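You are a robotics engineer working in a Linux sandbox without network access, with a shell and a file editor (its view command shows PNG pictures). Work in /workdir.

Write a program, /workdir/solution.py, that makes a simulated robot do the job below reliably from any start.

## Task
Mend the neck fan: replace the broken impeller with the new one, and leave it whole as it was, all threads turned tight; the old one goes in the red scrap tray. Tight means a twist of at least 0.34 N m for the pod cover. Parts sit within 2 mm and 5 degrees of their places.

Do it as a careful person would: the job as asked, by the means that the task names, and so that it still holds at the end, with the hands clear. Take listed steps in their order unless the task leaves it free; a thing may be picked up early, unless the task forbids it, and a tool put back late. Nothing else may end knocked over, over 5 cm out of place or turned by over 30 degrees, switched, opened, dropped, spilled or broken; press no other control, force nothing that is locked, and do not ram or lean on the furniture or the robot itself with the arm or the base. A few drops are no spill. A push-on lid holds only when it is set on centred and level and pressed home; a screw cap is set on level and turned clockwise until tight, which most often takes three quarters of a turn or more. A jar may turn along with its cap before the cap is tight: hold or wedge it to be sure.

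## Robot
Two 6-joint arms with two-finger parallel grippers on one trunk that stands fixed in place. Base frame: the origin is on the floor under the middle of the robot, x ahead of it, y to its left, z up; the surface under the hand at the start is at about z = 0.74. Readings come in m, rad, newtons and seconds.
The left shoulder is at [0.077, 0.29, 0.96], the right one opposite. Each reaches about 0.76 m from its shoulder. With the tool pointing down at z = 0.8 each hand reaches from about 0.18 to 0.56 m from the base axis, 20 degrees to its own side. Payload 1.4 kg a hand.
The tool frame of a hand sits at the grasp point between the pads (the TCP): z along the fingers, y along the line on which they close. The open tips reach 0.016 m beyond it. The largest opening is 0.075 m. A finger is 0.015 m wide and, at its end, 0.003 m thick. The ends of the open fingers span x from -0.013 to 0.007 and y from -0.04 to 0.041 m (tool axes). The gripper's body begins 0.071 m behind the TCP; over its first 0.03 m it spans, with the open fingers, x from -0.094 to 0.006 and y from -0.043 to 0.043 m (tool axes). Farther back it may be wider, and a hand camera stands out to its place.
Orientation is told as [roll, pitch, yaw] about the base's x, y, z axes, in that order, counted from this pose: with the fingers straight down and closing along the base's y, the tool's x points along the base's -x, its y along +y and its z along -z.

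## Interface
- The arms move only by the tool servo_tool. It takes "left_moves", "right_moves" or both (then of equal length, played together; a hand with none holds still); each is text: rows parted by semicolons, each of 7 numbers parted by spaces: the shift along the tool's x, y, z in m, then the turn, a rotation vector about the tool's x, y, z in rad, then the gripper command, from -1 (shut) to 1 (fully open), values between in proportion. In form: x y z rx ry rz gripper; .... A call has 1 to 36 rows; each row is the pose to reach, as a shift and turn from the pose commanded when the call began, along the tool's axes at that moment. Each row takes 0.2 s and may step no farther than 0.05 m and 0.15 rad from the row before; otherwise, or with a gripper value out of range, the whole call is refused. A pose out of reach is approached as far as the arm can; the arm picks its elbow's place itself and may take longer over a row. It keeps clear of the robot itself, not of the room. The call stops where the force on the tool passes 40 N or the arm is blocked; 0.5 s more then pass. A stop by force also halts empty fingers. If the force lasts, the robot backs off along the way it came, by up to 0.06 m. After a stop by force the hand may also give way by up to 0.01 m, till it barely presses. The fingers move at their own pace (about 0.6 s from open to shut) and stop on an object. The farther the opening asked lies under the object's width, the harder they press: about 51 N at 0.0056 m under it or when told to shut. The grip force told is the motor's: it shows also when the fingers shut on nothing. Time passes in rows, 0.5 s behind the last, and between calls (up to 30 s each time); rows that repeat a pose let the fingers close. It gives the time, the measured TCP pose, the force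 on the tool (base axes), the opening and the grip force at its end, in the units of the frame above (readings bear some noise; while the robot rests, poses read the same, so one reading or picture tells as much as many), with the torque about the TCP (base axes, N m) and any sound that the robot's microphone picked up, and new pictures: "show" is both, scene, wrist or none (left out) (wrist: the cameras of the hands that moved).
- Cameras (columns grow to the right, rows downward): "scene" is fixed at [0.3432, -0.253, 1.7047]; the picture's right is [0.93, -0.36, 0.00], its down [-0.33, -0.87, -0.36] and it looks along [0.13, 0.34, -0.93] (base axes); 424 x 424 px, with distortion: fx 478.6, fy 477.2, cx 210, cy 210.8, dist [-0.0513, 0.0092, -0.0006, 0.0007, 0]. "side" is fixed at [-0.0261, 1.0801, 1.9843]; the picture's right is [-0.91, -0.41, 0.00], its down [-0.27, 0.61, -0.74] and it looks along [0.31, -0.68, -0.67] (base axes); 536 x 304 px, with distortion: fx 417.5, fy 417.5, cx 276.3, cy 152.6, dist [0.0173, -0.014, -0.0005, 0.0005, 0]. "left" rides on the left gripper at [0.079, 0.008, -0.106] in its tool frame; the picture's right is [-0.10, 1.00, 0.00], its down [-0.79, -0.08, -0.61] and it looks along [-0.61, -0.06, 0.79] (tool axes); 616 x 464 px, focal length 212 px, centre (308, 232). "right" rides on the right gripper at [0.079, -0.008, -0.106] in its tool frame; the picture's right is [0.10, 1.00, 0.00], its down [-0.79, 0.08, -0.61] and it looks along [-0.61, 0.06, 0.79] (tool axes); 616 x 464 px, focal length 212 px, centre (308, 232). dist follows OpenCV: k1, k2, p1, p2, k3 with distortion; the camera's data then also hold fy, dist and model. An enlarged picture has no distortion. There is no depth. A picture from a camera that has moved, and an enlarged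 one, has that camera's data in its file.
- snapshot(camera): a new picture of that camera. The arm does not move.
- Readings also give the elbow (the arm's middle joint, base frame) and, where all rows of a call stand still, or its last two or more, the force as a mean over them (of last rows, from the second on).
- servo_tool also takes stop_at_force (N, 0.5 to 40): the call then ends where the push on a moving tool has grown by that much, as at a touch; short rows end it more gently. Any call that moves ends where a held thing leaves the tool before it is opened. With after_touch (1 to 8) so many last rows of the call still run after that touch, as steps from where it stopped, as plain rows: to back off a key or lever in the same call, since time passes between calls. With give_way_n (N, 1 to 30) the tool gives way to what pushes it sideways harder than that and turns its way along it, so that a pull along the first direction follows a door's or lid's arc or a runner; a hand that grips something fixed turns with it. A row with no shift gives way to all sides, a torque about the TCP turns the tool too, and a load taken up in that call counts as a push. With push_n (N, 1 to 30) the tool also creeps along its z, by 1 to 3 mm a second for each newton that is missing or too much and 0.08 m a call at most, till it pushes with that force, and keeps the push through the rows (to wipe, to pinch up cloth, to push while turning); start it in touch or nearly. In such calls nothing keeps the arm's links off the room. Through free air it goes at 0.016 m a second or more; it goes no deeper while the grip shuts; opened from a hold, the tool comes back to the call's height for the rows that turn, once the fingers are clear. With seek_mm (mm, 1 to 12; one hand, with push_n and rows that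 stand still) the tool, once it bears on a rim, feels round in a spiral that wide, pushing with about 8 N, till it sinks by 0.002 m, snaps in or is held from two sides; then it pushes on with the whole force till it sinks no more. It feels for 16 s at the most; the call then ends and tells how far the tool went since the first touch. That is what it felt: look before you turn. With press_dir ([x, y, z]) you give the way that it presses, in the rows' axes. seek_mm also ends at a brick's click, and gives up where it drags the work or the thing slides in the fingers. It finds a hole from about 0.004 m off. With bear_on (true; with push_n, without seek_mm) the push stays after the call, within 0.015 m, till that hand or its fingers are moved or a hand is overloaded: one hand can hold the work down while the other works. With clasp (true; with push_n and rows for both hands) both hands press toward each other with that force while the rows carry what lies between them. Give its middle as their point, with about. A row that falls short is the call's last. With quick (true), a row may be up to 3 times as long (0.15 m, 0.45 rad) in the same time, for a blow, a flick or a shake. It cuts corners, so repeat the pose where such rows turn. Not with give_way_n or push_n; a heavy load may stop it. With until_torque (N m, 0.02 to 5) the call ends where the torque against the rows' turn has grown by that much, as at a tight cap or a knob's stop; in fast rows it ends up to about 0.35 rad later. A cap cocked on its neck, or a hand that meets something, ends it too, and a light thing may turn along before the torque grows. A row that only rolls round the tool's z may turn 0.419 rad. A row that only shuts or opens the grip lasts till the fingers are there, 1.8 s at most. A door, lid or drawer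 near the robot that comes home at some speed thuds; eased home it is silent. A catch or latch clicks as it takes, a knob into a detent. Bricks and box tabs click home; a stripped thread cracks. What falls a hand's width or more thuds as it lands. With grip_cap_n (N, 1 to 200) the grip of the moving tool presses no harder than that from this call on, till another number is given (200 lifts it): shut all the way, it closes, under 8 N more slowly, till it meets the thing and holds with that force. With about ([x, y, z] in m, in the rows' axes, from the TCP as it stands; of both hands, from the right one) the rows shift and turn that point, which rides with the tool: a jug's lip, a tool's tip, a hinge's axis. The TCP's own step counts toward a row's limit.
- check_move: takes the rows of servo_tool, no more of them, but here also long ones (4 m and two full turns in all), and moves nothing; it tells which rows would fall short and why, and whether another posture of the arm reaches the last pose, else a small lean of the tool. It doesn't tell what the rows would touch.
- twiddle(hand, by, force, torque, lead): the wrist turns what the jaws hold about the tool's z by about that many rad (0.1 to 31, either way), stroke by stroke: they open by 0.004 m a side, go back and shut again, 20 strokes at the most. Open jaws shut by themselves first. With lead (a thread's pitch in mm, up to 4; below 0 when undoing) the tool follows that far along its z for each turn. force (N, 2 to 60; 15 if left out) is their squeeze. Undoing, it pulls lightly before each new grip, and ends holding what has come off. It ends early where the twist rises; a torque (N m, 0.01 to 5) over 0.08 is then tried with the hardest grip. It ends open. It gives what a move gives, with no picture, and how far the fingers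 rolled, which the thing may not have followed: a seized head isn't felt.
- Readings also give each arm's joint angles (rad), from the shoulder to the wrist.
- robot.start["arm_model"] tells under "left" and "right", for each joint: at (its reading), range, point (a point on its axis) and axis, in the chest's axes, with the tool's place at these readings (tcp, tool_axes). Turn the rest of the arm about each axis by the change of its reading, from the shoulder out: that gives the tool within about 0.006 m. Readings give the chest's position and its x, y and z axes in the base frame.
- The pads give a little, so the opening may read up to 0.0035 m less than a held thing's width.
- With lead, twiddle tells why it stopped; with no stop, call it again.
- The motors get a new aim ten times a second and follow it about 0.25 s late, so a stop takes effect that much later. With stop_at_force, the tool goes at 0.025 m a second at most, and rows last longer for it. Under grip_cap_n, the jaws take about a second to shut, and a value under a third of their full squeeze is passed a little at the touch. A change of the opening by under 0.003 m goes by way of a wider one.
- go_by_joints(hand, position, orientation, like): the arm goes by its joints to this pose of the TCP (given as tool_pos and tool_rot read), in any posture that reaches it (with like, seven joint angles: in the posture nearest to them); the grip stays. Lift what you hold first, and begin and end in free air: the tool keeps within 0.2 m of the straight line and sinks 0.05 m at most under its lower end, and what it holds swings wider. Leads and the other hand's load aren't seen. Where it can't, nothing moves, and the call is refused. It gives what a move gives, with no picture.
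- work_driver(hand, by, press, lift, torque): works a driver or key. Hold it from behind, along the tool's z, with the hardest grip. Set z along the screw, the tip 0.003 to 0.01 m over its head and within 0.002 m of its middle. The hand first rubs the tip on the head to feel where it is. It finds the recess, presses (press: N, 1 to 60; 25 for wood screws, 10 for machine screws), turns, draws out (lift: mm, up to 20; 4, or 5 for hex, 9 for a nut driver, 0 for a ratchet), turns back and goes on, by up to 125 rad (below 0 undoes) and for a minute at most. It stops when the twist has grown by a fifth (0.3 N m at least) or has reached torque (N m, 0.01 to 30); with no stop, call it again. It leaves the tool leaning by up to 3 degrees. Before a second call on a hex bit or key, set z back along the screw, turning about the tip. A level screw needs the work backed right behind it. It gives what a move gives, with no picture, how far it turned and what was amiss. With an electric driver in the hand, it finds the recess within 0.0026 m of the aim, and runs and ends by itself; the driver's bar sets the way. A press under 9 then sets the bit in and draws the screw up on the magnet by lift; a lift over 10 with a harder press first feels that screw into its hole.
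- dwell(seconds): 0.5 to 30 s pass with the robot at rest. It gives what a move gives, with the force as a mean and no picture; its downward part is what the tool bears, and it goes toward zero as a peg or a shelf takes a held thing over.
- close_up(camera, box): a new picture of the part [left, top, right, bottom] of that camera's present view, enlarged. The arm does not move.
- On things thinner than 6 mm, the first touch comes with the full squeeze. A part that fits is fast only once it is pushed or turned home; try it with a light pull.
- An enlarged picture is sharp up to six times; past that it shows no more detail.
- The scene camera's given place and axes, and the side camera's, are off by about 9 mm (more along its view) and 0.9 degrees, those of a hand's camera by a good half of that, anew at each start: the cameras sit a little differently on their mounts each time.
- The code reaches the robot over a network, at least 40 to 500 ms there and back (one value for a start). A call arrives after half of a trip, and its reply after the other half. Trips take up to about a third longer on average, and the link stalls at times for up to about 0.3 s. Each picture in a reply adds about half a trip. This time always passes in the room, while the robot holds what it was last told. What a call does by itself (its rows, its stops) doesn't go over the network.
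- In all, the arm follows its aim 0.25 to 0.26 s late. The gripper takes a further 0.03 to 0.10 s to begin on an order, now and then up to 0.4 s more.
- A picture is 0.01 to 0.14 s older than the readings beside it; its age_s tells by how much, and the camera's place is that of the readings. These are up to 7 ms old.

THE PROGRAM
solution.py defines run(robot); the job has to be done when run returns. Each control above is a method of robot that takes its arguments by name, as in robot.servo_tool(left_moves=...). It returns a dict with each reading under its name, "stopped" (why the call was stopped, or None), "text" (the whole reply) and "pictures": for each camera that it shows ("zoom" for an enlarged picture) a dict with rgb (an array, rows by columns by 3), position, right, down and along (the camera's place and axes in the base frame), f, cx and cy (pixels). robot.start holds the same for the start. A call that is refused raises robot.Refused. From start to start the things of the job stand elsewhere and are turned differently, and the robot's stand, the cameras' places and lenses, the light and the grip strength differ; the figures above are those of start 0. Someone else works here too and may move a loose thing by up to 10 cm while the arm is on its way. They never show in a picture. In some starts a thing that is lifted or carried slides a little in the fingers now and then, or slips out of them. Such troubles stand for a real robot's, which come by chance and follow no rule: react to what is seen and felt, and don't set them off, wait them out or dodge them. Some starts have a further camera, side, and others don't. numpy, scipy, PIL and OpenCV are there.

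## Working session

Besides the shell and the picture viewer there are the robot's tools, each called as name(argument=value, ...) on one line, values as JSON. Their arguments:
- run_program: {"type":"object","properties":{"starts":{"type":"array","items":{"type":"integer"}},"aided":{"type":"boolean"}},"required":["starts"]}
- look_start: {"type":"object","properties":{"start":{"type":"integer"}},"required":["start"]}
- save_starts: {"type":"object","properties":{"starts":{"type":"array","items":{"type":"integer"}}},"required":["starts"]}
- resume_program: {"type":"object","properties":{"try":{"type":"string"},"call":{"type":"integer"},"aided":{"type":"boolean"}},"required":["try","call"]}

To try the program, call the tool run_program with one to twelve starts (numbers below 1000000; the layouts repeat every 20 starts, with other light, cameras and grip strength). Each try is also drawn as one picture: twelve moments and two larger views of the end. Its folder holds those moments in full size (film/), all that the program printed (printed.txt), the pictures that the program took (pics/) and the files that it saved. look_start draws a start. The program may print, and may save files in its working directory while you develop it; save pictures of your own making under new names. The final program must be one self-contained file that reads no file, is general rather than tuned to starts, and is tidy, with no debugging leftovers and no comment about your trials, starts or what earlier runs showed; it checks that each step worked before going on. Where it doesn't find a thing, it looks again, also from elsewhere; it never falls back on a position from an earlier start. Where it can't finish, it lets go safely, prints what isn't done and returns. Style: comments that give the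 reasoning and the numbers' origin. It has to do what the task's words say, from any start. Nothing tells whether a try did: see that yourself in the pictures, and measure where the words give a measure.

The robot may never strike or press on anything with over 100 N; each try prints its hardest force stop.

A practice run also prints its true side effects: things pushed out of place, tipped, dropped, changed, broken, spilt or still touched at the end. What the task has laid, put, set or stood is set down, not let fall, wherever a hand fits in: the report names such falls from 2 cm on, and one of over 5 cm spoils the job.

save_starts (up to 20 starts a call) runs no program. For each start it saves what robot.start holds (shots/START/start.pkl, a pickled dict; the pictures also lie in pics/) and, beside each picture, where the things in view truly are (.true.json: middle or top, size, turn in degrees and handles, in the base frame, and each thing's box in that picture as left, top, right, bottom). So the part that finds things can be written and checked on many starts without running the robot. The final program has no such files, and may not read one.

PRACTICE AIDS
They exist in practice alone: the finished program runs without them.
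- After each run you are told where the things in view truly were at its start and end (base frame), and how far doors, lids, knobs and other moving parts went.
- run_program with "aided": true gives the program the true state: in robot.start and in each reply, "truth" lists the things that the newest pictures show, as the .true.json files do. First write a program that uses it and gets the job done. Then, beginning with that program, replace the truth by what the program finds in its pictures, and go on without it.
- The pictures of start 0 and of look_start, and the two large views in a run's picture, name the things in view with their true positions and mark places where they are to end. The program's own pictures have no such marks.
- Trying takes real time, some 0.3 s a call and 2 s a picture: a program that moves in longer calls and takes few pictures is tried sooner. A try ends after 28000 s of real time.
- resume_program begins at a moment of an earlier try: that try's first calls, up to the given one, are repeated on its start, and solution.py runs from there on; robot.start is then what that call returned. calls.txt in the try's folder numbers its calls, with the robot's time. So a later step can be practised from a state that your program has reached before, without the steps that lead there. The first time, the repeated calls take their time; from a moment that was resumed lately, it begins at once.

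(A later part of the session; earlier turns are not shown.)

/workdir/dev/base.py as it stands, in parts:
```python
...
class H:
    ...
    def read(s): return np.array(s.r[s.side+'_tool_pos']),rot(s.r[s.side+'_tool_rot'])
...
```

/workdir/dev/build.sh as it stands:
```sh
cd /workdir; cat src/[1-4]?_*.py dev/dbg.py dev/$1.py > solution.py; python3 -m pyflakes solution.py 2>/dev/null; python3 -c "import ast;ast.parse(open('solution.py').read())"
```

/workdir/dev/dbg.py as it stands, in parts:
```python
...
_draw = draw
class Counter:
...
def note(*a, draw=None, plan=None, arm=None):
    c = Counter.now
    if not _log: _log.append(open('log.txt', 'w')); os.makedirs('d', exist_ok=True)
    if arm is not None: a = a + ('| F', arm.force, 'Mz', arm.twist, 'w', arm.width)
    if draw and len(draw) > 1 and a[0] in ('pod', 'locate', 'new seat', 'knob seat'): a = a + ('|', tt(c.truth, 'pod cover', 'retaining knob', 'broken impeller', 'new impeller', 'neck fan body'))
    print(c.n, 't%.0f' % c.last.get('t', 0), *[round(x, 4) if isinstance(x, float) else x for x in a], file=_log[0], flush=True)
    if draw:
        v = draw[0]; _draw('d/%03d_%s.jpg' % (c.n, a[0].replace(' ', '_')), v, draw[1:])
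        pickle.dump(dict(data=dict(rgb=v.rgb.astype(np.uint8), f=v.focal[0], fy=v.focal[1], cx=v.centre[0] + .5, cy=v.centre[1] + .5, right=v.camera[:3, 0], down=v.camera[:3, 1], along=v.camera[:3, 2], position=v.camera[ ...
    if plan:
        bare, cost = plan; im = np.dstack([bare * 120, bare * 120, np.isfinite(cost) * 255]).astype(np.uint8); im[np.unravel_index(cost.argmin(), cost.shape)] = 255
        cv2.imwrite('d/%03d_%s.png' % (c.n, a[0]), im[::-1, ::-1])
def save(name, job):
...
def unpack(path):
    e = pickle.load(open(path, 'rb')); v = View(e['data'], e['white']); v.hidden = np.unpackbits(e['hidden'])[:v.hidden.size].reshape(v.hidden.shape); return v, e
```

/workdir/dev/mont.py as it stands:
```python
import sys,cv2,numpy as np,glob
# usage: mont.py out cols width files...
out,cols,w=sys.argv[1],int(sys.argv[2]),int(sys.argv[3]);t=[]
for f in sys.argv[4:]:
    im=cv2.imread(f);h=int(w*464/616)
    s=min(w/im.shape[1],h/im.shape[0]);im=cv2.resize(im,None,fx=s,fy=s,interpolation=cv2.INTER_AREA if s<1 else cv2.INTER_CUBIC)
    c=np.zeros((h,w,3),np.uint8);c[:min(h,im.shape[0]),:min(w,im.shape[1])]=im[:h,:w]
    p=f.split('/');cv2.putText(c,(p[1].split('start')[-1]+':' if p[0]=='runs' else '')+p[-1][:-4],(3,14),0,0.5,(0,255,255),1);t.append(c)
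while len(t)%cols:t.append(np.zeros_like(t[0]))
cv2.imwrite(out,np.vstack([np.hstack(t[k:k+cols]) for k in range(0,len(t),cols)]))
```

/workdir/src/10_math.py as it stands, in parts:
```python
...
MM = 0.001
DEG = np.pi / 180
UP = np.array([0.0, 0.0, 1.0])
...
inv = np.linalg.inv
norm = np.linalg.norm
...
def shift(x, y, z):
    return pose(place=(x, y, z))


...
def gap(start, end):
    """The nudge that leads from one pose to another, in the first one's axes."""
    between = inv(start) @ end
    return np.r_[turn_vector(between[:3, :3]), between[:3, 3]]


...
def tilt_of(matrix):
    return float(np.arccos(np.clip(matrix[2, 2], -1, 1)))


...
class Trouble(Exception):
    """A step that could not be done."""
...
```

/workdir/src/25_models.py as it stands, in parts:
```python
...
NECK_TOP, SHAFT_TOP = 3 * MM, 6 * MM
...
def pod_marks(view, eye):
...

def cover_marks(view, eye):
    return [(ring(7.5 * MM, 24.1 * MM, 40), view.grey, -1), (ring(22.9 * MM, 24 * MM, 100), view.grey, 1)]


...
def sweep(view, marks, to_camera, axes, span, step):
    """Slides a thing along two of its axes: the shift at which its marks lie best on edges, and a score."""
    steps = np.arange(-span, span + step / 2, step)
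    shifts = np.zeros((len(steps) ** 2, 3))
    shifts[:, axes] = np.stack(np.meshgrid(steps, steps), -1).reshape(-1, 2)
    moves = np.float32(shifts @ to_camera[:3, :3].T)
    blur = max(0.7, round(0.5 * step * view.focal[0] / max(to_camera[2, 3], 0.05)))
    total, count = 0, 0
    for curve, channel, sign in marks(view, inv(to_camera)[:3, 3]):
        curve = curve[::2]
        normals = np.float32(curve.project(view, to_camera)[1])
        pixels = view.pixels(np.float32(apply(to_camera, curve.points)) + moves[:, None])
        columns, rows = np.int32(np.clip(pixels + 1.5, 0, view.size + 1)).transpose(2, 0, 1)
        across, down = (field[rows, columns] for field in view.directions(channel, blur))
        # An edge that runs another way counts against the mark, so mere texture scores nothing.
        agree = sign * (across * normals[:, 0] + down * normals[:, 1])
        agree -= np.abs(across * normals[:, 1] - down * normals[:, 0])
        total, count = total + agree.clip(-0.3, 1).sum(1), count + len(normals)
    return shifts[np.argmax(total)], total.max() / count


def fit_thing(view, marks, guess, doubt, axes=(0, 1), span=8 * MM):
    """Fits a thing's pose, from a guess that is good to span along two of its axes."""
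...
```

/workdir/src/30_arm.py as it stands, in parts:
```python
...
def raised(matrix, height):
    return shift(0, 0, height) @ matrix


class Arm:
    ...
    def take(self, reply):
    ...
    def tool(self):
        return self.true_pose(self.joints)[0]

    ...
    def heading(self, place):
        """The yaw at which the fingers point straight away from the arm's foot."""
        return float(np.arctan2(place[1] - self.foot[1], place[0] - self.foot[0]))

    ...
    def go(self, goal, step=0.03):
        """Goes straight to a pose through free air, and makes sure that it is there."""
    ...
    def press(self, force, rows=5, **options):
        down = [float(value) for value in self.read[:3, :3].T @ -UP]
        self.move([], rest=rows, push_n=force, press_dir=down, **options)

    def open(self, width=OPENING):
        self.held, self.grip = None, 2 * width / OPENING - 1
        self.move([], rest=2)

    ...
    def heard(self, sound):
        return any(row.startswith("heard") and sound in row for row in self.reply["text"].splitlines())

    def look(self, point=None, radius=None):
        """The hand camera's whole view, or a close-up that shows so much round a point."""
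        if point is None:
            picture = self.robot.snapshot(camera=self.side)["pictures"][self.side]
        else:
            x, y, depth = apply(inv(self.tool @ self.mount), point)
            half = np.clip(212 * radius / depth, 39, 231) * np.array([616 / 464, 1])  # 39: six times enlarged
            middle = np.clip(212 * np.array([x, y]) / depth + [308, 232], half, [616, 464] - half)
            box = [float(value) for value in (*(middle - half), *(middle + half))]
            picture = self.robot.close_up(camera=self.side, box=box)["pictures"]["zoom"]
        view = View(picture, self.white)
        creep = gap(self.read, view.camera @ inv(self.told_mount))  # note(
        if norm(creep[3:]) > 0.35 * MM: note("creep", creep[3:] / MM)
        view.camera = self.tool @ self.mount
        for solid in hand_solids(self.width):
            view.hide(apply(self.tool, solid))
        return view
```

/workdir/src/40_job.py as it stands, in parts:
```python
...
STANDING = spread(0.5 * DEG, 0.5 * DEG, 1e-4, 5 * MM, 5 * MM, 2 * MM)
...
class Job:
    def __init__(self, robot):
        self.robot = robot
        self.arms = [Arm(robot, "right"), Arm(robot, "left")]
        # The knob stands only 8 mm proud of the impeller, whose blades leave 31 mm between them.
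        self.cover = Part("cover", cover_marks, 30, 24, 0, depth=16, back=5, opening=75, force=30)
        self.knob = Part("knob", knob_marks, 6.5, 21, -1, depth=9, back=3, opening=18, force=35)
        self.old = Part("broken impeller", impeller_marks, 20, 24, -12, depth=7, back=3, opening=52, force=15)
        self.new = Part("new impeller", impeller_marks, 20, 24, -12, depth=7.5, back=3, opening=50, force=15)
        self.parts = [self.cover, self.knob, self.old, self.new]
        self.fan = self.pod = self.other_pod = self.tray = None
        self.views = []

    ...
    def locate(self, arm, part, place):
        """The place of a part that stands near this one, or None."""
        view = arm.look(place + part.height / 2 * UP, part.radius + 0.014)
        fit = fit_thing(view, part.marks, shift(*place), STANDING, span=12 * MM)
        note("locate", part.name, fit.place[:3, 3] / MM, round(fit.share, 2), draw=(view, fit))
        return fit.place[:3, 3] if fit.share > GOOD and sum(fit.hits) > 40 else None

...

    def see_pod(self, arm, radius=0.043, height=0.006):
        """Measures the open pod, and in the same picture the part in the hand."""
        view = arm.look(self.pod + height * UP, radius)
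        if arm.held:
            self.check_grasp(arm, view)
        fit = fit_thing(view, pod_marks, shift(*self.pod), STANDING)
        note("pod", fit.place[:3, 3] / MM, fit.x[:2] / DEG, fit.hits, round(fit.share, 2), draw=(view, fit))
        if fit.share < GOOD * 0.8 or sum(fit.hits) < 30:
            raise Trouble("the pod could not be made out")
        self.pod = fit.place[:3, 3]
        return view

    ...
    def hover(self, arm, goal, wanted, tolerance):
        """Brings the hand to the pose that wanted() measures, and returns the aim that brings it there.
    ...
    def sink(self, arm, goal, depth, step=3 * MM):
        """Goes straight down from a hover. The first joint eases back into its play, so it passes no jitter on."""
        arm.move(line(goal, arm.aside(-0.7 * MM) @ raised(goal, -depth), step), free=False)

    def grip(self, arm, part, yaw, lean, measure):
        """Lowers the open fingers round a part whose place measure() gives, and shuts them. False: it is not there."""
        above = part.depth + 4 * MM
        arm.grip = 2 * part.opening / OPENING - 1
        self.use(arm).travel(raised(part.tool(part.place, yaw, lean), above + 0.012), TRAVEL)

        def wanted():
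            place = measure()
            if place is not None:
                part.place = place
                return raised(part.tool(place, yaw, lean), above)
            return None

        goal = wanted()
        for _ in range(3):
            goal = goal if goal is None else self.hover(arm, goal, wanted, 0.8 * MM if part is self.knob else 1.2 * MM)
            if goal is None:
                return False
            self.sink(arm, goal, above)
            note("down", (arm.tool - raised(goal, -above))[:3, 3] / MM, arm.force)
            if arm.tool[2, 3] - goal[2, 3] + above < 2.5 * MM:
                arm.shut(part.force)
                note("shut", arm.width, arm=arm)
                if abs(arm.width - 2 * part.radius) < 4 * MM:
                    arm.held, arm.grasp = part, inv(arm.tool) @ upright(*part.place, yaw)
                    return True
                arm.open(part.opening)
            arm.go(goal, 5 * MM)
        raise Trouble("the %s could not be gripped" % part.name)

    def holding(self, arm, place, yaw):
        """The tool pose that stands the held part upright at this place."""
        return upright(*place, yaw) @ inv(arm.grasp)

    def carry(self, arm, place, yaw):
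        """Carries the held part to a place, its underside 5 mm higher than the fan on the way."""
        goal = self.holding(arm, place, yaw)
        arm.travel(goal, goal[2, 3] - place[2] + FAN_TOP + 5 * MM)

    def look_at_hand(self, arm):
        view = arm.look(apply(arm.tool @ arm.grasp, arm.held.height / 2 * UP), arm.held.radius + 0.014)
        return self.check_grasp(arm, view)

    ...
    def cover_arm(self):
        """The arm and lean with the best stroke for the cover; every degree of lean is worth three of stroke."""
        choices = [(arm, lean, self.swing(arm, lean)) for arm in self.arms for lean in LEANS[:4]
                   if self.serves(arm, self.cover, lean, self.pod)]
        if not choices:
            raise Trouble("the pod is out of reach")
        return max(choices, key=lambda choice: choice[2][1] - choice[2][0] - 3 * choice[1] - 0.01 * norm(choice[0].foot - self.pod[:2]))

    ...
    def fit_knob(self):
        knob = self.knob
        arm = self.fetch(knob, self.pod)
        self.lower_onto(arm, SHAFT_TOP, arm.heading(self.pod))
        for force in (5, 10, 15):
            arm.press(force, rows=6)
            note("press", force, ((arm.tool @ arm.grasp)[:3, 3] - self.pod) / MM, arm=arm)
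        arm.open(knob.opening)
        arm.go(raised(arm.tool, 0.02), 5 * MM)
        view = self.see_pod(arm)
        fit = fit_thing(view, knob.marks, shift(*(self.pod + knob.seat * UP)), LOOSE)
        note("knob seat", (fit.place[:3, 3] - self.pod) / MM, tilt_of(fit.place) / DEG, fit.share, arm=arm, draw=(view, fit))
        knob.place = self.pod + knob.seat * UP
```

View /workdir/v/a.png

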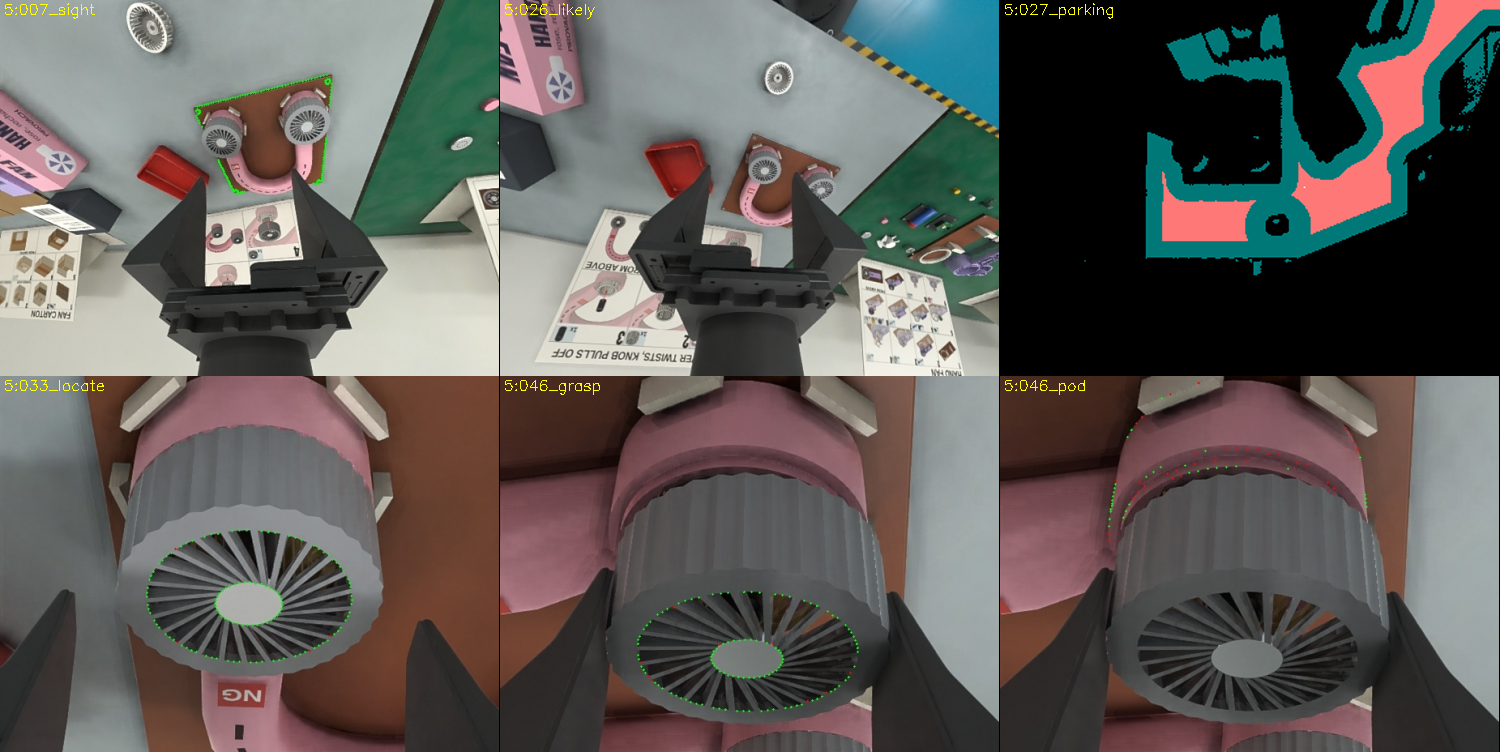

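```bash
cd /workdir; python3 - <<'E'
s=open('src/25_models.py').read()
s=s.replace('''        agree = sign * (across * normals[:, 0] + down * normals[:, 1])
        agree -= np.abs''','''        agree = across * normals[:, 0] + down * normals[:, 1]
        agree = (sign * agree if sign else np.abs(agree)) - np.abs''')
s=s.replace('''def cover_marks(''','''def shaded_pod_marks(view, eye):
    """In the shadow of a cover held over it, the pod's level faces may be darker than its walls."""
    return [(curve, channel, sign if channel is view.cool else 0) for curve, channel, sign in pod_marks(view, eye)]


def cover_marks(''')
open('src/25_models.py','w').write(s)
E
cat > dev/i1.py <<'E'
exec(open('dev/lib.py').read())
v,e=unpack('runs/020_start5/d/046_pod.pkl')
for m in (pod_marks,shaded_pod_marks):
    f=fit_thing(v,m,shift(.4379,-.0241,.7673),STANDING)
    print(f.place[:3,3]/MM,f.x[:2]/DEG,f.hits,[e.shown for e in f.edges],f.share)
_draw('v/a.png',v,[f],2)
E
python3 dev/i1.py
```

```text
[440.86 -24.19 767.04] [1.76 0.34] [0, 9, 9, 5, 4, 12] [10, 22, 23, 36, 26, 12] 0.3023255813953488
[440.71 -24.2  768.12] [ 0.2  -0.15] [0, 16, 18, 33, 17, 12] [0, 16, 21, 35, 31, 12] 0.8347826086956521
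```

View /workdir/v/a.png

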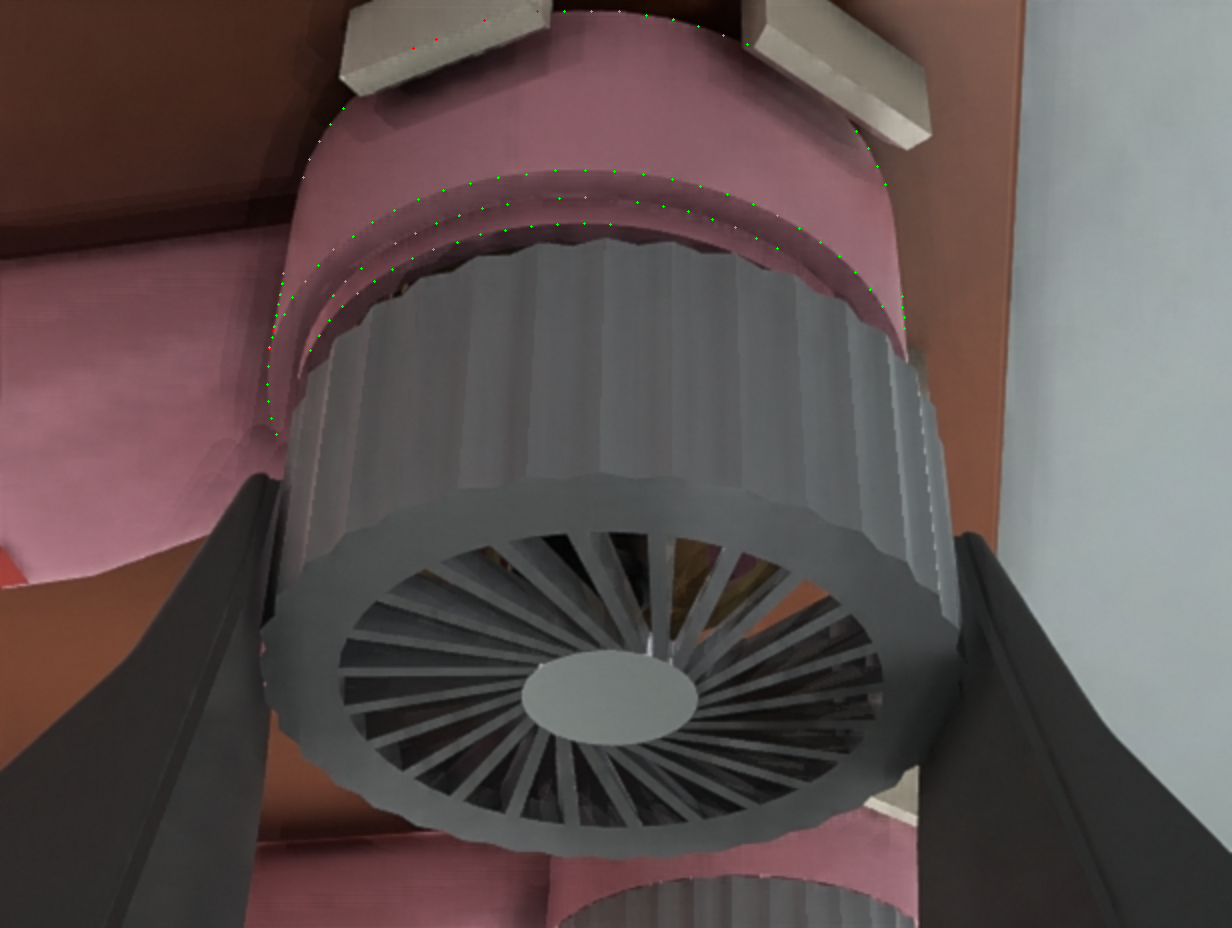

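```bash
cd /workdir; python3 - <<'E'
s=open('src/40_job.py').read()
s=s.replace('''        fit = fit_thing(view, pod_marks, shift(*self.pod), STANDING)
''','''        fit = max((fit_thing(view, marks, shift(*self.pod), STANDING) for marks in (pod_marks, shaded_pod_marks)),
                  key=lambda fit: sum(fit.hits))
''')
s=s.replace("def see_pod(self, arm, radius=0.043, height=0.006):","def see_pod(self, arm, radius=0.046, height=0.006):")
open('src/40_job.py','w').write(s)
s=open('dev/dbg.py').read()
s=s.replace("a = a + ('| F', arm.force, 'Mz', arm.twist, 'w', arm.width)","a = a + ('| F', arm.force, 'Mz', arm.twist, 'w', arm.width, 'tcp', arm.tool[:3, 3] / MM, 'cmd-read', (arm.command - arm.read)[:3, 3] / MM)")
open('dev/dbg.py','w').write(s)
s=open('src/30_arm.py').read()
s=s.replace('''        creep = gap(self.read, view.camera @ inv(self.told_mount))  # note(
        if norm(creep[3:]) > 0.35 * MM: note("creep", creep[3:] / MM)
''','''        before = self.read; self.take(self.robot.dwell(seconds=0.5)); note("creep", gap(before, view.camera @ inv(self.told_mount))[3:] / MM, gap(before, self.read)[3:] / MM)
''')
open('src/30_arm.py','w').write(s)
E
sh dev/build.sh r1
```

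```text
(no output)
```

run_program(starts=[5], aided=true)

```text
start 5: the program ran to its end; ended at 284 s after 203 calls; force stops 0; side effects: nf new is still touched; picture: runs/021_start5/film.png
truly, at the start (base frame, m): new impeller middle [0.319, -0.065, 0.752], turned -59.0 degrees; pod cover middle [0.455, -0.027, 0.78], turned -90.0 degrees; broken impeller middle [0.455, -0.027, 0.768], turned -90.0 degrees; red scrap tray top [0.538, -0.173, 0.744], turned 30.0 degrees; pink fan box middle [0.385, -0.376, 0.778], turned -91.0 degrees; red scrap tray middle [0.538, -0.173, 0.755], turned 30.0 degrees; neck fan body middle [0.522, 0.035, 0.769], turned -90.0 degrees; purple fan box middle [0.385, -0.462, 0.778], turned -90.0 degrees; scent pad middle [0.503, 0.355, 0.745], turned -90.0 degrees; yellow key middle [0.363, 0.425, 0.745], turned -90.0 degrees; shipping label middle [0.568, -0.49, 0.815], turned -90.0 degrees; blue cell middle [0.453, 0.423, 0.754], turned -90.0 degrees; white lead box middle [0.398, -0.541, 0.76], turned -89.0 degrees; scent cap middle [0.568, 0.355, 0.745], turned -90.0 degrees; label feeder middle [0.594, -0.49, 0.777], turned -90.0 degrees; white key middle [0.363, 0.48, 0.745], turned -90.0 degrees
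truly, at the end (base frame, m): new impeller middle [0.454, -0.028, 0.785], turned -71.0 degrees; retaining knob middle [0.454, -0.027, 0.794], turned -89.0 degrees; pod cover middle [0.403, -0.122, 0.752], turned 102.0 degrees; broken impeller middle [0.538, -0.174, 0.756], turned -108.0 degrees; red scrap tray top [0.538, -0.173, 0.744], turned 30.0 degrees; neck fan body middle [0.521, 0.033, 0.777], turned -91.0 degrees; red scrap tray middle [0.538, -0.173, 0.755], turned 30.0 degrees; yellow key middle [0.363, 0.425, 0.745], turned -90.0 degrees; white key middle [0.363, 0.48, 0.745], turned -90.0 degrees; blue cell middle [0.453, 0.423, 0.754], turned -90.0 degrees; strap eye middle [0.356, 0.535, 0.749], turned -90.0 degrees; scent pad middle [0.503, 0.355, 0.745], turned -90.0 degrees; key board middle [0.453, 0.512, 0.758], turned -90.0 degrees; pink fan box middle [0.385, -0.376, 0.778], turned -91.0 degrees; leaflet middle [0.802, -0.121, 0.873], turned -82.0 degrees; scent cap middle [0.568, 0.355, 0.745], turned -90.0 degrees
truly, parts that move: fan carton left bottom flap turns from 90 (shut) to 0 (open) degrees: 0 at the start, 0 to 0 on the way, 0 at the end; fan carton front bottom flap turns from 90 (shut) to 0 (open) degrees: 0 at the start, 0 to 0 on the way, 0 at the end
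fit_knob the pod could not be made out
```

```bash
cd /workdir; grep creep runs/021_start5/log.txt | head -24; grep -v creep runs/021_start5/log.txt | tail -n +14 | cut -c1-200 | sed 's/| cov.*//'
```

```text
6 t13 creep [ 0.13  0.21 -0.05] [-0. -0. -0.]
8 t14 creep [ 0.12  0.22 -0.05] [-0.1   0.02  0.02]
10 t15 creep [ 0.21  0.2  -0.08] [-0.02 -0.1   0.  ]
13 t19 creep [ 0.46  0.08 -0.03] [0. 0. 0.]
16 t24 creep [-0.06  0.21 -0.11] [-0.1  -0.01  0.03]
19 t28 creep [ 0.33  0.09 -0.11] [ 0.12 -0.03  0.07]
23 t38 creep [0.09 0.19 0.16] [-0.09 -0.02  0.03]
25 t39 creep [0.18 0.2  0.12] [ 0. -0.  0.]
27 t40 creep [0.06 0.28 0.15] [ 0.01 -0.12  0.31]
30 t45 creep [0.44 0.02 0.13] [ 0.07  0.07 -0.03]
33 t49 creep [0.09 0.48 0.19] [ 0.02  0.1  -0.  ]
36 t53 creep [0.53 0.05 0.14] [ 0.12 -0.07 -0.05]
39 t58 creep [-0.07  0.01 -0.06] [-0.01  0.   -0.1 ]
41 t60 creep [ 0.05  0.05 -0.05] [ 0.1   0.03 -0.  ]
44 t65 creep [0.22 0.4  0.25] [ 0.12 -0.11  0.05]
47 t68 creep [-0.    0.44  0.44] [ 0.04 -0.01  0.09]
50 t71 creep [-0.07  0.51  0.29] [ 0.03 -0.11  0.09]
64 t100 creep [1.02 0.23 0.32] [-0.06 -0.1  -0.08]
67 t105 creep [ 0.41  0.01 -0.1 ] [0.12 0.05 0.06]
74 t117 creep [ 0.41 -0.03  0.07] [-0.  0.  0.]
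77 t120 creep [0.44 0.3  0.08] [-0.06  0.08  0.03]
80 t122 creep [0.6  0.03 0.14] [ 0.21 -0.02  0.13]
92 t148 creep [0.5  0.17 0.  ] [ 0.04 -0.    0.09]
99 t159 creep [ 0.03 -0.03  0.11] [-0.06 -0.14 -0.09]
41 t60 locate new impeller [301.51 -63.13 740.47] 0.91 
41 t60 CHECKPOINT c0
41 t60 cover arm right 20.0 -3.9937 76.0063
41 t60 parking cover
44 t65 locate cover [438.42 -24.73 767.41] 0.84 
47 t68 locate cover [437.89 -23.99 767.41] 0.83 
47 t68 hover [ 0.59 -0.16 -1.54]
50 t71 locate cover [437.82 -24.   767.29] 0.83 
50 t71 hover [-0.76 -0.09 -0.41]
51 t73 down [-0.01 -0.83  0.05] [-0.1 -0.5  3.4]
52 t75 shut 0.0587 | F [0.5 0.1 1.9] Mz 0.02 w 0.0587 tcp [434.46 -25.05 791.54] cmd-read [-0.08  0.78  1.19]
53 t78 undo -0.04 | F [-1.5 -0.9  0.3] Mz -0.04 w 0.0587 tcp [438.05 -27.53 793.32] cmd-read [-0.54  0.11  0.8 ]
57 t88 undo -0.01 | F [-5.1 -3.   1.3] Mz -0.01 w 0.0586 tcp [439.44 -27.93 794.62] cmd-read [-1.83  0.58 -0.02]
61 t97 undo -0.07 | F [-5.5 -3.4  1.3] Mz -0.07 w 0.0584 tcp [438.06 -28.05 796.37] cmd-read [-0.5   1.22 -0.26]
64 t100 grasp cover [-0.01  0.53] [ 0.4  -1.28 -0.58] 0.77
64 t100 pod [438.95 -24.37 768.6 ] [ 0.36 -0.13] [0, 1, 20, 30, 14, 16] 0.76 
64 t100 lift 6.8166 | F [ 1.3  1.6 -2. ] Mz 0.01 w 0.0584 tcp [437.47 -28.15 800.28] cmd-read [0.58 0.09 3.1 ]
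67 t105 grasp cover [-0.02  0.06] [-0.19 -0.02  0.07] 0.76
69 t108 set cover [-1.14 -0.51 -0.93] | F [-0.8  0.5  6.3] Mz 0.02 w 0.0584 tcp [ 382.64 -123.23  763.81] cmd-read [0. 0. 0.]
71 t111 CHECKPOINT c1
71 t111 knob arm 20.0
71 t111 parking knob
74 t117 pod [439.28 -25.1  767.24] [ 0.15 -0.25] [43, 29, 25, 48, 20, 15] 0.9 
77 t120 pod [438.23 -23.55 767.23] [ 0.16 -0.31] [42, 28, 25, 43, 21, 16] 0.89 
77 t120 hover [-1.73  2.53  0.  ]
80 t122 pod [438.04 -23.57 767.33] [ 0.04 -0.3 ] [43, 29, 27, 45, 22, 16] 0.91 
80 t122 hover [-0.4  -0.61  0.79]
81 t124 down [ 0.86 -0.29 -0.37] [-3.4 -1.6  0.5]
82 t126 shut 0.0117 | F [-0.3  0.1  1.6] Mz 0.04 w 0.0117 tcp [437.93 -25.03 795.44] cmd-read [-0.95 -0.2   0.28]
84 t132 hold [-3.3  5.2 20.4] | F [-3.3  5.2 20.4] Mz -0.06 w 0.0001 tcp [438.91  85.52 806.66] cmd-read [0. 0. 0.]
85 t135 ! heard: pop
85 t135 pull True | F [ 0.7  0.7 -2.4] Mz -0.03 w 0.0117 tcp [439.32 -25.2  803.55] cmd-read [0. 0. 0.]
92 t148 grasp knob [-0.07  0.59] [ 0.07 -1.02  0.4 ] 0.98
94 t151 set knob [ 0.11  0.34 -0.45] | F [-1.3 -0.8  1.9] Mz -0.05 w 0.0117 tcp [362.37 -37.65 768.26] cmd-read [0. 0. 0.]
96 t154 CHECKPOINT c2
96 t154 tray 0.6647 [ 0.52 -0.17] 30.0
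96 t154 old arm right 20.0
99 t159 pod [439.7  -25.53 767.19] [ 0.05 -0.29] [43, 30, 24, 44, 19, 15] 0.87 
102 t162 pod [438.36 -23.65 767.25] [ 0.06 -0.37] [41, 27, 24, 42, 20, 15] 0.86 
102 t162 hover [-0.52  1.54 -2.09]
105 t165 pod [438.16 -23.5  766.96] [ 0.03 -0.34] [41, 28, 25, 41, 21, 15] 0.86 
105 t165 hover [-0.72 -0.56  0.3 ]
106 t166 down [ 0.69 -0.27 -0.21] [1.  0.1 2.8]
107 t169 shut 0.0391 | F [-0.3 -1.5  1.9] Mz 0.01 w 0.0391 tcp [437.93 -25.06 789.  ] cmd-read [-0.8  -0.21  0.61]
115 t180 grasp broken impeller [-0.03 -0.08] [-0.45 -1.12  0.7 ] 0.9
117 t184 set broken impeller [-0.49 -1.54 -1.11] | F [-2.4 -1.4  4.8] Mz -0.03 w 0.0391 tcp [ 521.   -173.69  776.23] cmd-read [0. 0. 0.]
120 t188 CHECKPOINT c3
120 t188 fetch new impeller right 20.0
123 t194 locate new impeller [302.42 -62.19 739.58] 0.94 
126 t196 locate new impeller [301.89 -61.47 739.65] 0.84 
126 t196 hover [-0.17  0.83 -0.96]
129 t199 locate new impeller [301.9  -61.67 739.84] 0.87 
129 t199 hover [-0.83  0.04 -0.44]
130 t201 down [0.56 0.03 0.33] [-0.5 -0.3  0.7]
131 t203 shut 0.0381 | F [-0.5 -1.   2. ] Mz 0.0 w 0.0381 tcp [301.69 -63.16 773.11] cmd-read [-0.65 -0.24  0.56]
134 t206 grasp new impeller [-1.1   1.24] [-5.29 -1.05  4.  ] 0.42
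137 t210 grasp new impeller [-0.4  -0.08] [ 0.92 -1.04  0.08] 0.76
137 t210 pod [439.43 -24.64 766.87] [ 0.01 -0.34] [43, 28, 23, 44, 17, 14] 0.89 
140 t214 grasp new impeller [-0.02  0.01] [-0.02 -0.03  0.  ] 0.74
140 t214 pod [438.51 -23.24 767.09] [ 0.06 -0.31] [39, 26, 23, 46, 18, 15] 0.88 
140 t214 hover [-1.12  2.46 -0.07]
143 t216 grasp new impeller [ 0.03 -0.03] [ 0.06  0.01 -0.05] 0.73
143 t216 pod [438.4  -23.12 766.87] [ 0.15 -0.31] [41, 27, 24, 44, 17, 15] 0.9 
143 t216 hover [-1.19  0.07 -0.13]
146 t220 grasp new impeller [-0.02  0.06] [-0.12 -0.    0.07] 0.75
146 t220 pod [438.58 -23.   766.94] [ 0.11 -0.29] [40, 28, 24, 43, 17, 15] 0.88 
146 t220 hover [-0.83 -0.05 -0.46]
149 t222 grasp new impeller [-0.01 -0.06] [ 0.12  0.01 -0.07] 0.77
149 t222 pod [438.4  -23.36 767.16] [ 0.11 -0.26] [42, 30, 25, 43, 17, 15] 0.91 
149 t222 hover [-0.09 -1.04  0.33]
152 t225 grasp new impeller [0.01 0.04] [-0.09 -0.01  0.06] 0.73
152 t225 pod [438.54 -23.33 767.77] [ 0.14 -0.37] [42, 28, 24, 45, 18, 14] 0.9 
152 t225 hover [0.6  0.71 1.9 ]
155 t228 grasp new impeller [-0.01 -0.03] [ 0.03 -0.   -0.01] 0.77
155 t228 pod [438.42 -23.12 767.87] [ 0.1  -0.39] [43, 29, 25, 45, 18, 15] 0.91 
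155 t228 hover [1.93 0.35 1.01]
158 t231 grasp new impeller [0.02 0.01] [ 0.06  0.02 -0.05] 0.75
158 t231 pod [438.5  -23.25 767.17] [ 0.11 -0.28] [42, 27, 27, 44, 17, 15] 0.91 
158 t231 hover [-0.42 -0.67 -1.46]
161 t234 grasp new impeller [ 0.01 -0.09] [ 0.11 -0.01 -0.06] 0.75
161 t234 pod [438.86 -23.52 767.41] [ 0.12 -0.32] [41, 28, 25, 45, 19, 16] 0.91 
161 t234 onto [-0.16  0.05 -3.61] | F [-4.2 -2.4  1. ] Mz -0.01 w 0.0381 tcp [436.95 -24.91 803.09] cmd-read [ 0.33 -0.18 -0.54]
162 t236 in | F [ 0.1 -1.   0.3] Mz 0.04 w 0.0381 tcp [436.35 -24.55 789.89] cmd-read [ 0.52  0.02 -0.33]
166 t240 pod [439.25 -23.13 768.43] [ 0.17 -0.44] [43, 29, 26, 45, 20, 15] 0.89 
166 t240 new seat [ -0.47  -0.12 -11.57] 0.3268 0.8938 | F [ 2.2  2.3 -3.3] Mz 0.03 w 0.0499 tcp [437.88 -23.31 809.06] cmd-read [-0.36 -0.15  1.2 ] 
166 t240 CHECKPOINT c4
166 t240 fetch knob right 20.0
169 t245 locate knob [362.71 -36.03 738.98] 0.97 
172 t248 locate knob [362.43 -35.62 739.  ] 0.98 
172 t248 hover [-0.46  0.74 -0.98]
175 t251 locate knob [362.28 -35.75 738.84] 0.98 
175 t251 hover [-0.89 -0.17 -0.45]
176 t253 down [-0.39 -0.14 -0.71] [-0.3 -0.7  2.4]
177 t254 shut 0.0118 | F [ 0.  -0.2  2.2] Mz 0.01 w 0.0118 tcp [361.24 -36.94 767.36] cmd-read [ 0.16 -0.53  0.97]
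180 t257 grasp knob [ 0.06 -0.15] [ 1.56 -0.15  2.17] 0.98
183 t261 grasp knob [-0.18  0.14] [ 0.19  0.02 -0.17] 0.96
183 t261 pod [439.48 -24.68 767.09] [ 0.08 -0.26] [43, 27, 26, 47, 16, 16] 0.93 
186 t264 grasp knob [-0.18 -0.25] [ 0.04 -0.05  0.01] 0.88
186 t264 pod [438.7  -22.81 767.39] [ 0.13 -0.29] [42, 28, 23, 42, 19, 16] 0.89 
186 t264 hover [-0.65  1.76  0.46]
189 t267 grasp knob [0.37 0.22] [ 0.05  0.07 -0.07] 0.88
189 t267 pod [438.28 -22.94 766.94] [ 0.12 -0.27] [42, 28, 25, 43, 18, 16] 0.91 
189 t267 hover [-0.78 -0.07 -1.03]
192 t270 grasp knob [ 0.16 -0.23] [-0.1   0.03  0.09] 0.86
192 t270 pod [438.68 -22.75 767.21] [ 0.11 -0.27] [42, 28, 26, 40, 19, 16] 0.9 
192 t270 hover [0.27 0.71 0.61]
195 t273 grasp knob [-0.04  0.49] [-0.01 -0.02 -0.06] 0.69
195 t273 pod [438.82 -23.37 767.1 ] [ 0.11 -0.28] [42, 29, 25, 42, 18, 16] 0.91 
195 t273 onto [-0.05 -0.22 -3.38] | F [-0.7  0.1  0.8] Mz 0.03 w 0.0118 tcp [436.33 -25.64 796.28] cmd-read [ 0.02  0.26 -0.55]
196 t275 ! heard: snap
196 t275 press 5 [-0.45 -0.43 -1.68] | F [-4.5 -3.4  7.5] Mz -0.01 w 0.0118 tcp [435.93 -25.85 791.98] cmd-read [0. 0. 0.]
197 t277 press 10 [-0.4  -0.47 -2.45] | F [-5.5 -3.6 12.2] Mz 0.05 w 0.0118 tcp [436.02 -25.85 791.21] cmd-read [0. 0. 0.]
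198 t279 press 15 [-0.9  -0.58 -3.15] | F [-2.7 -1.8 16.9] Mz -0.03 w 0.0118 tcp [435.52 -25.96 790.51] cmd-read [0. 0. 0.]
203 t284 pod [436.53 -25.08 766.92] [-0.59  0.85] [0, 0, 0, 16, 0, 4] 0.1 
```

```bash
cd /workdir; D=runs/021_start5/d; ls $D | tail -12; tail -8 runs/021_start5/calls.txt | cut -c1-200; python3 dev/mont.py v/a.png 3 500 $D/134_grasp.jpg $D/161_pod.jpg $D/166_new_seat.jpg $D/180_grasp.jpg $D/195_grasp.jpg $D/203_pod.jpg
```

```text
189_pod.jpg
189_pod.pkl
192_grasp.jpg
192_grasp.pkl
192_pod.jpg
192_pod.pkl
195_grasp.jpg
195_grasp.pkl
195_pod.jpg
195_pod.pkl
203_pod.jpg
203_pod.pkl
196 274.9 s servo_tool
197 276.7 s servo_tool
198 278.6 s servo_tool
199 279.8 s servo_tool
200 281.4 s servo_tool
201 282.8 s servo_tool
202 282.9 s close_up
203 284.1 s dwell
```

View /workdir/v/a.png

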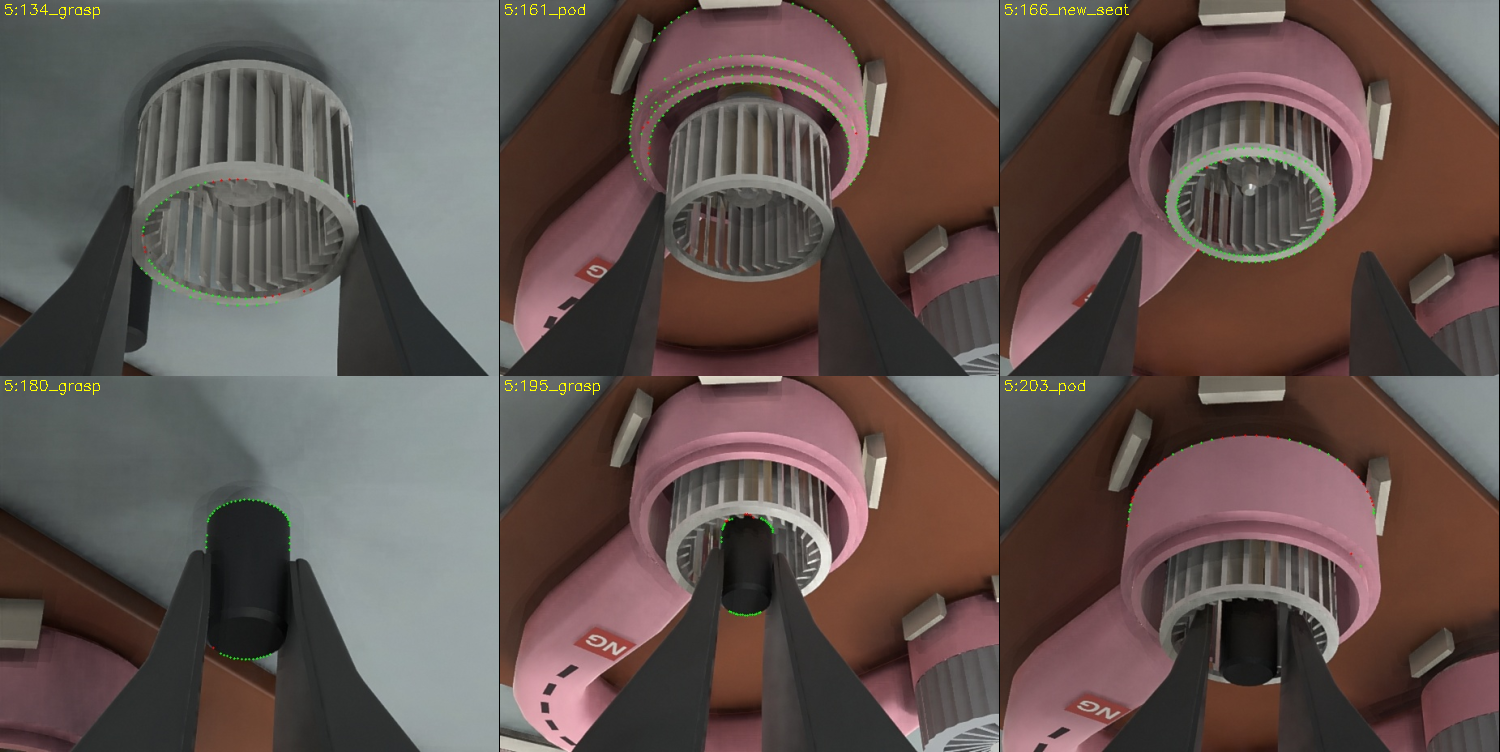

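```bash
cd /workdir; python3 - <<'E'
s=open('src/30_arm.py').read()
import re
s=''.join(l for l in s.splitlines(True) if 'creep' not in l and 'told_mount' not in l)
open('src/30_arm.py','w').write(s)
s=open('src/40_job.py').read()
s=s.replace("depth=9, back=3, opening=18","depth=7, back=3, opening=18")
s=s.replace('''            note("down", (arm.tool - raised(goal, -above))[:3, 3] / MM, arm.force)
''','''            note("down", (arm.tool - raised(goal, -above))[:3, 3] / MM, arm.force)
            seen = wanted()
            note("round", seen is not None and (arm.tool - raised(seen, -above))[:3, 3] / MM)
''')
s=s.replace('''            note("press", force, ((arm.tool @ arm.grasp)[:3, 3] - self.pod) / MM, arm=arm)
''','''            note("press", force, ((arm.tool @ arm.grasp)[:3, 3] - self.pod) / MM, arm=arm)
            if arm.heard("snap"):
                break
''')
s+='''
    def put_cover_on(self):
        cover = self.cover
        arm, lean, (first, last) = self.cover_arm()
        if not self.grip(arm, cover, arm.heading(cover.place), lean, lambda: self.locate(arm, cover, cover.place)):
            raise Trouble("the cover was not found")
        arm.go(raised(arm.tool, 0.012), 4 * MM)
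        self.look_at_hand(arm)
        self.carry(arm, self.pod + 0.026 * UP, last)
        self.see_pod(arm)

        def wanted():
            self.see_pod(arm, 0.05, 0.012)
            return self.holding(arm, self.pod + (NECK_TOP + 3 * MM) * UP, last)

        goal = self.hover(arm, self.holding(arm, self.pod + (NECK_TOP + 5 * MM) * UP, last), wanted, 0.7 * MM)
        self.sink(arm, goal, 3 * MM)
        arm.press(3)
        self.see_pod(arm, 0.05, 0.012)
        note("on neck", ((arm.tool @ arm.grasp)[:3, 3] - self.pod) / MM, tilt_of(arm.tool @ arm.grasp) / DEG, arm=arm)
        self.stroke = arm, first, last
'''
open('src/40_job.py','w').write(s)
E
cat > dev/r1.py <<'E'
def run(robot):
    job = Job(Counter(robot))
    for k, step in enumerate((job.get_ready, job.take_cover_off, job.take_knob_off, job.scrap_old, job.fit_new, job.fit_knob, job.put_cover_on)):
        try: step()
        except Trouble as e: print(step.__name__, e); return
        job.stroke = None; save('c%d' % k, job)
E
sh dev/build.sh r1
cat > dev/L.sh <<'E'
# usage: L.sh rundir [from-call] : compact log
awk -v n=${2:-0} '$1>=n' $1/log.txt | sed 's/| cov.*//; s/  */ /g; s/\[ /[/g' | cut -c1-${3:-190}
E
```

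```text
(no output)
```

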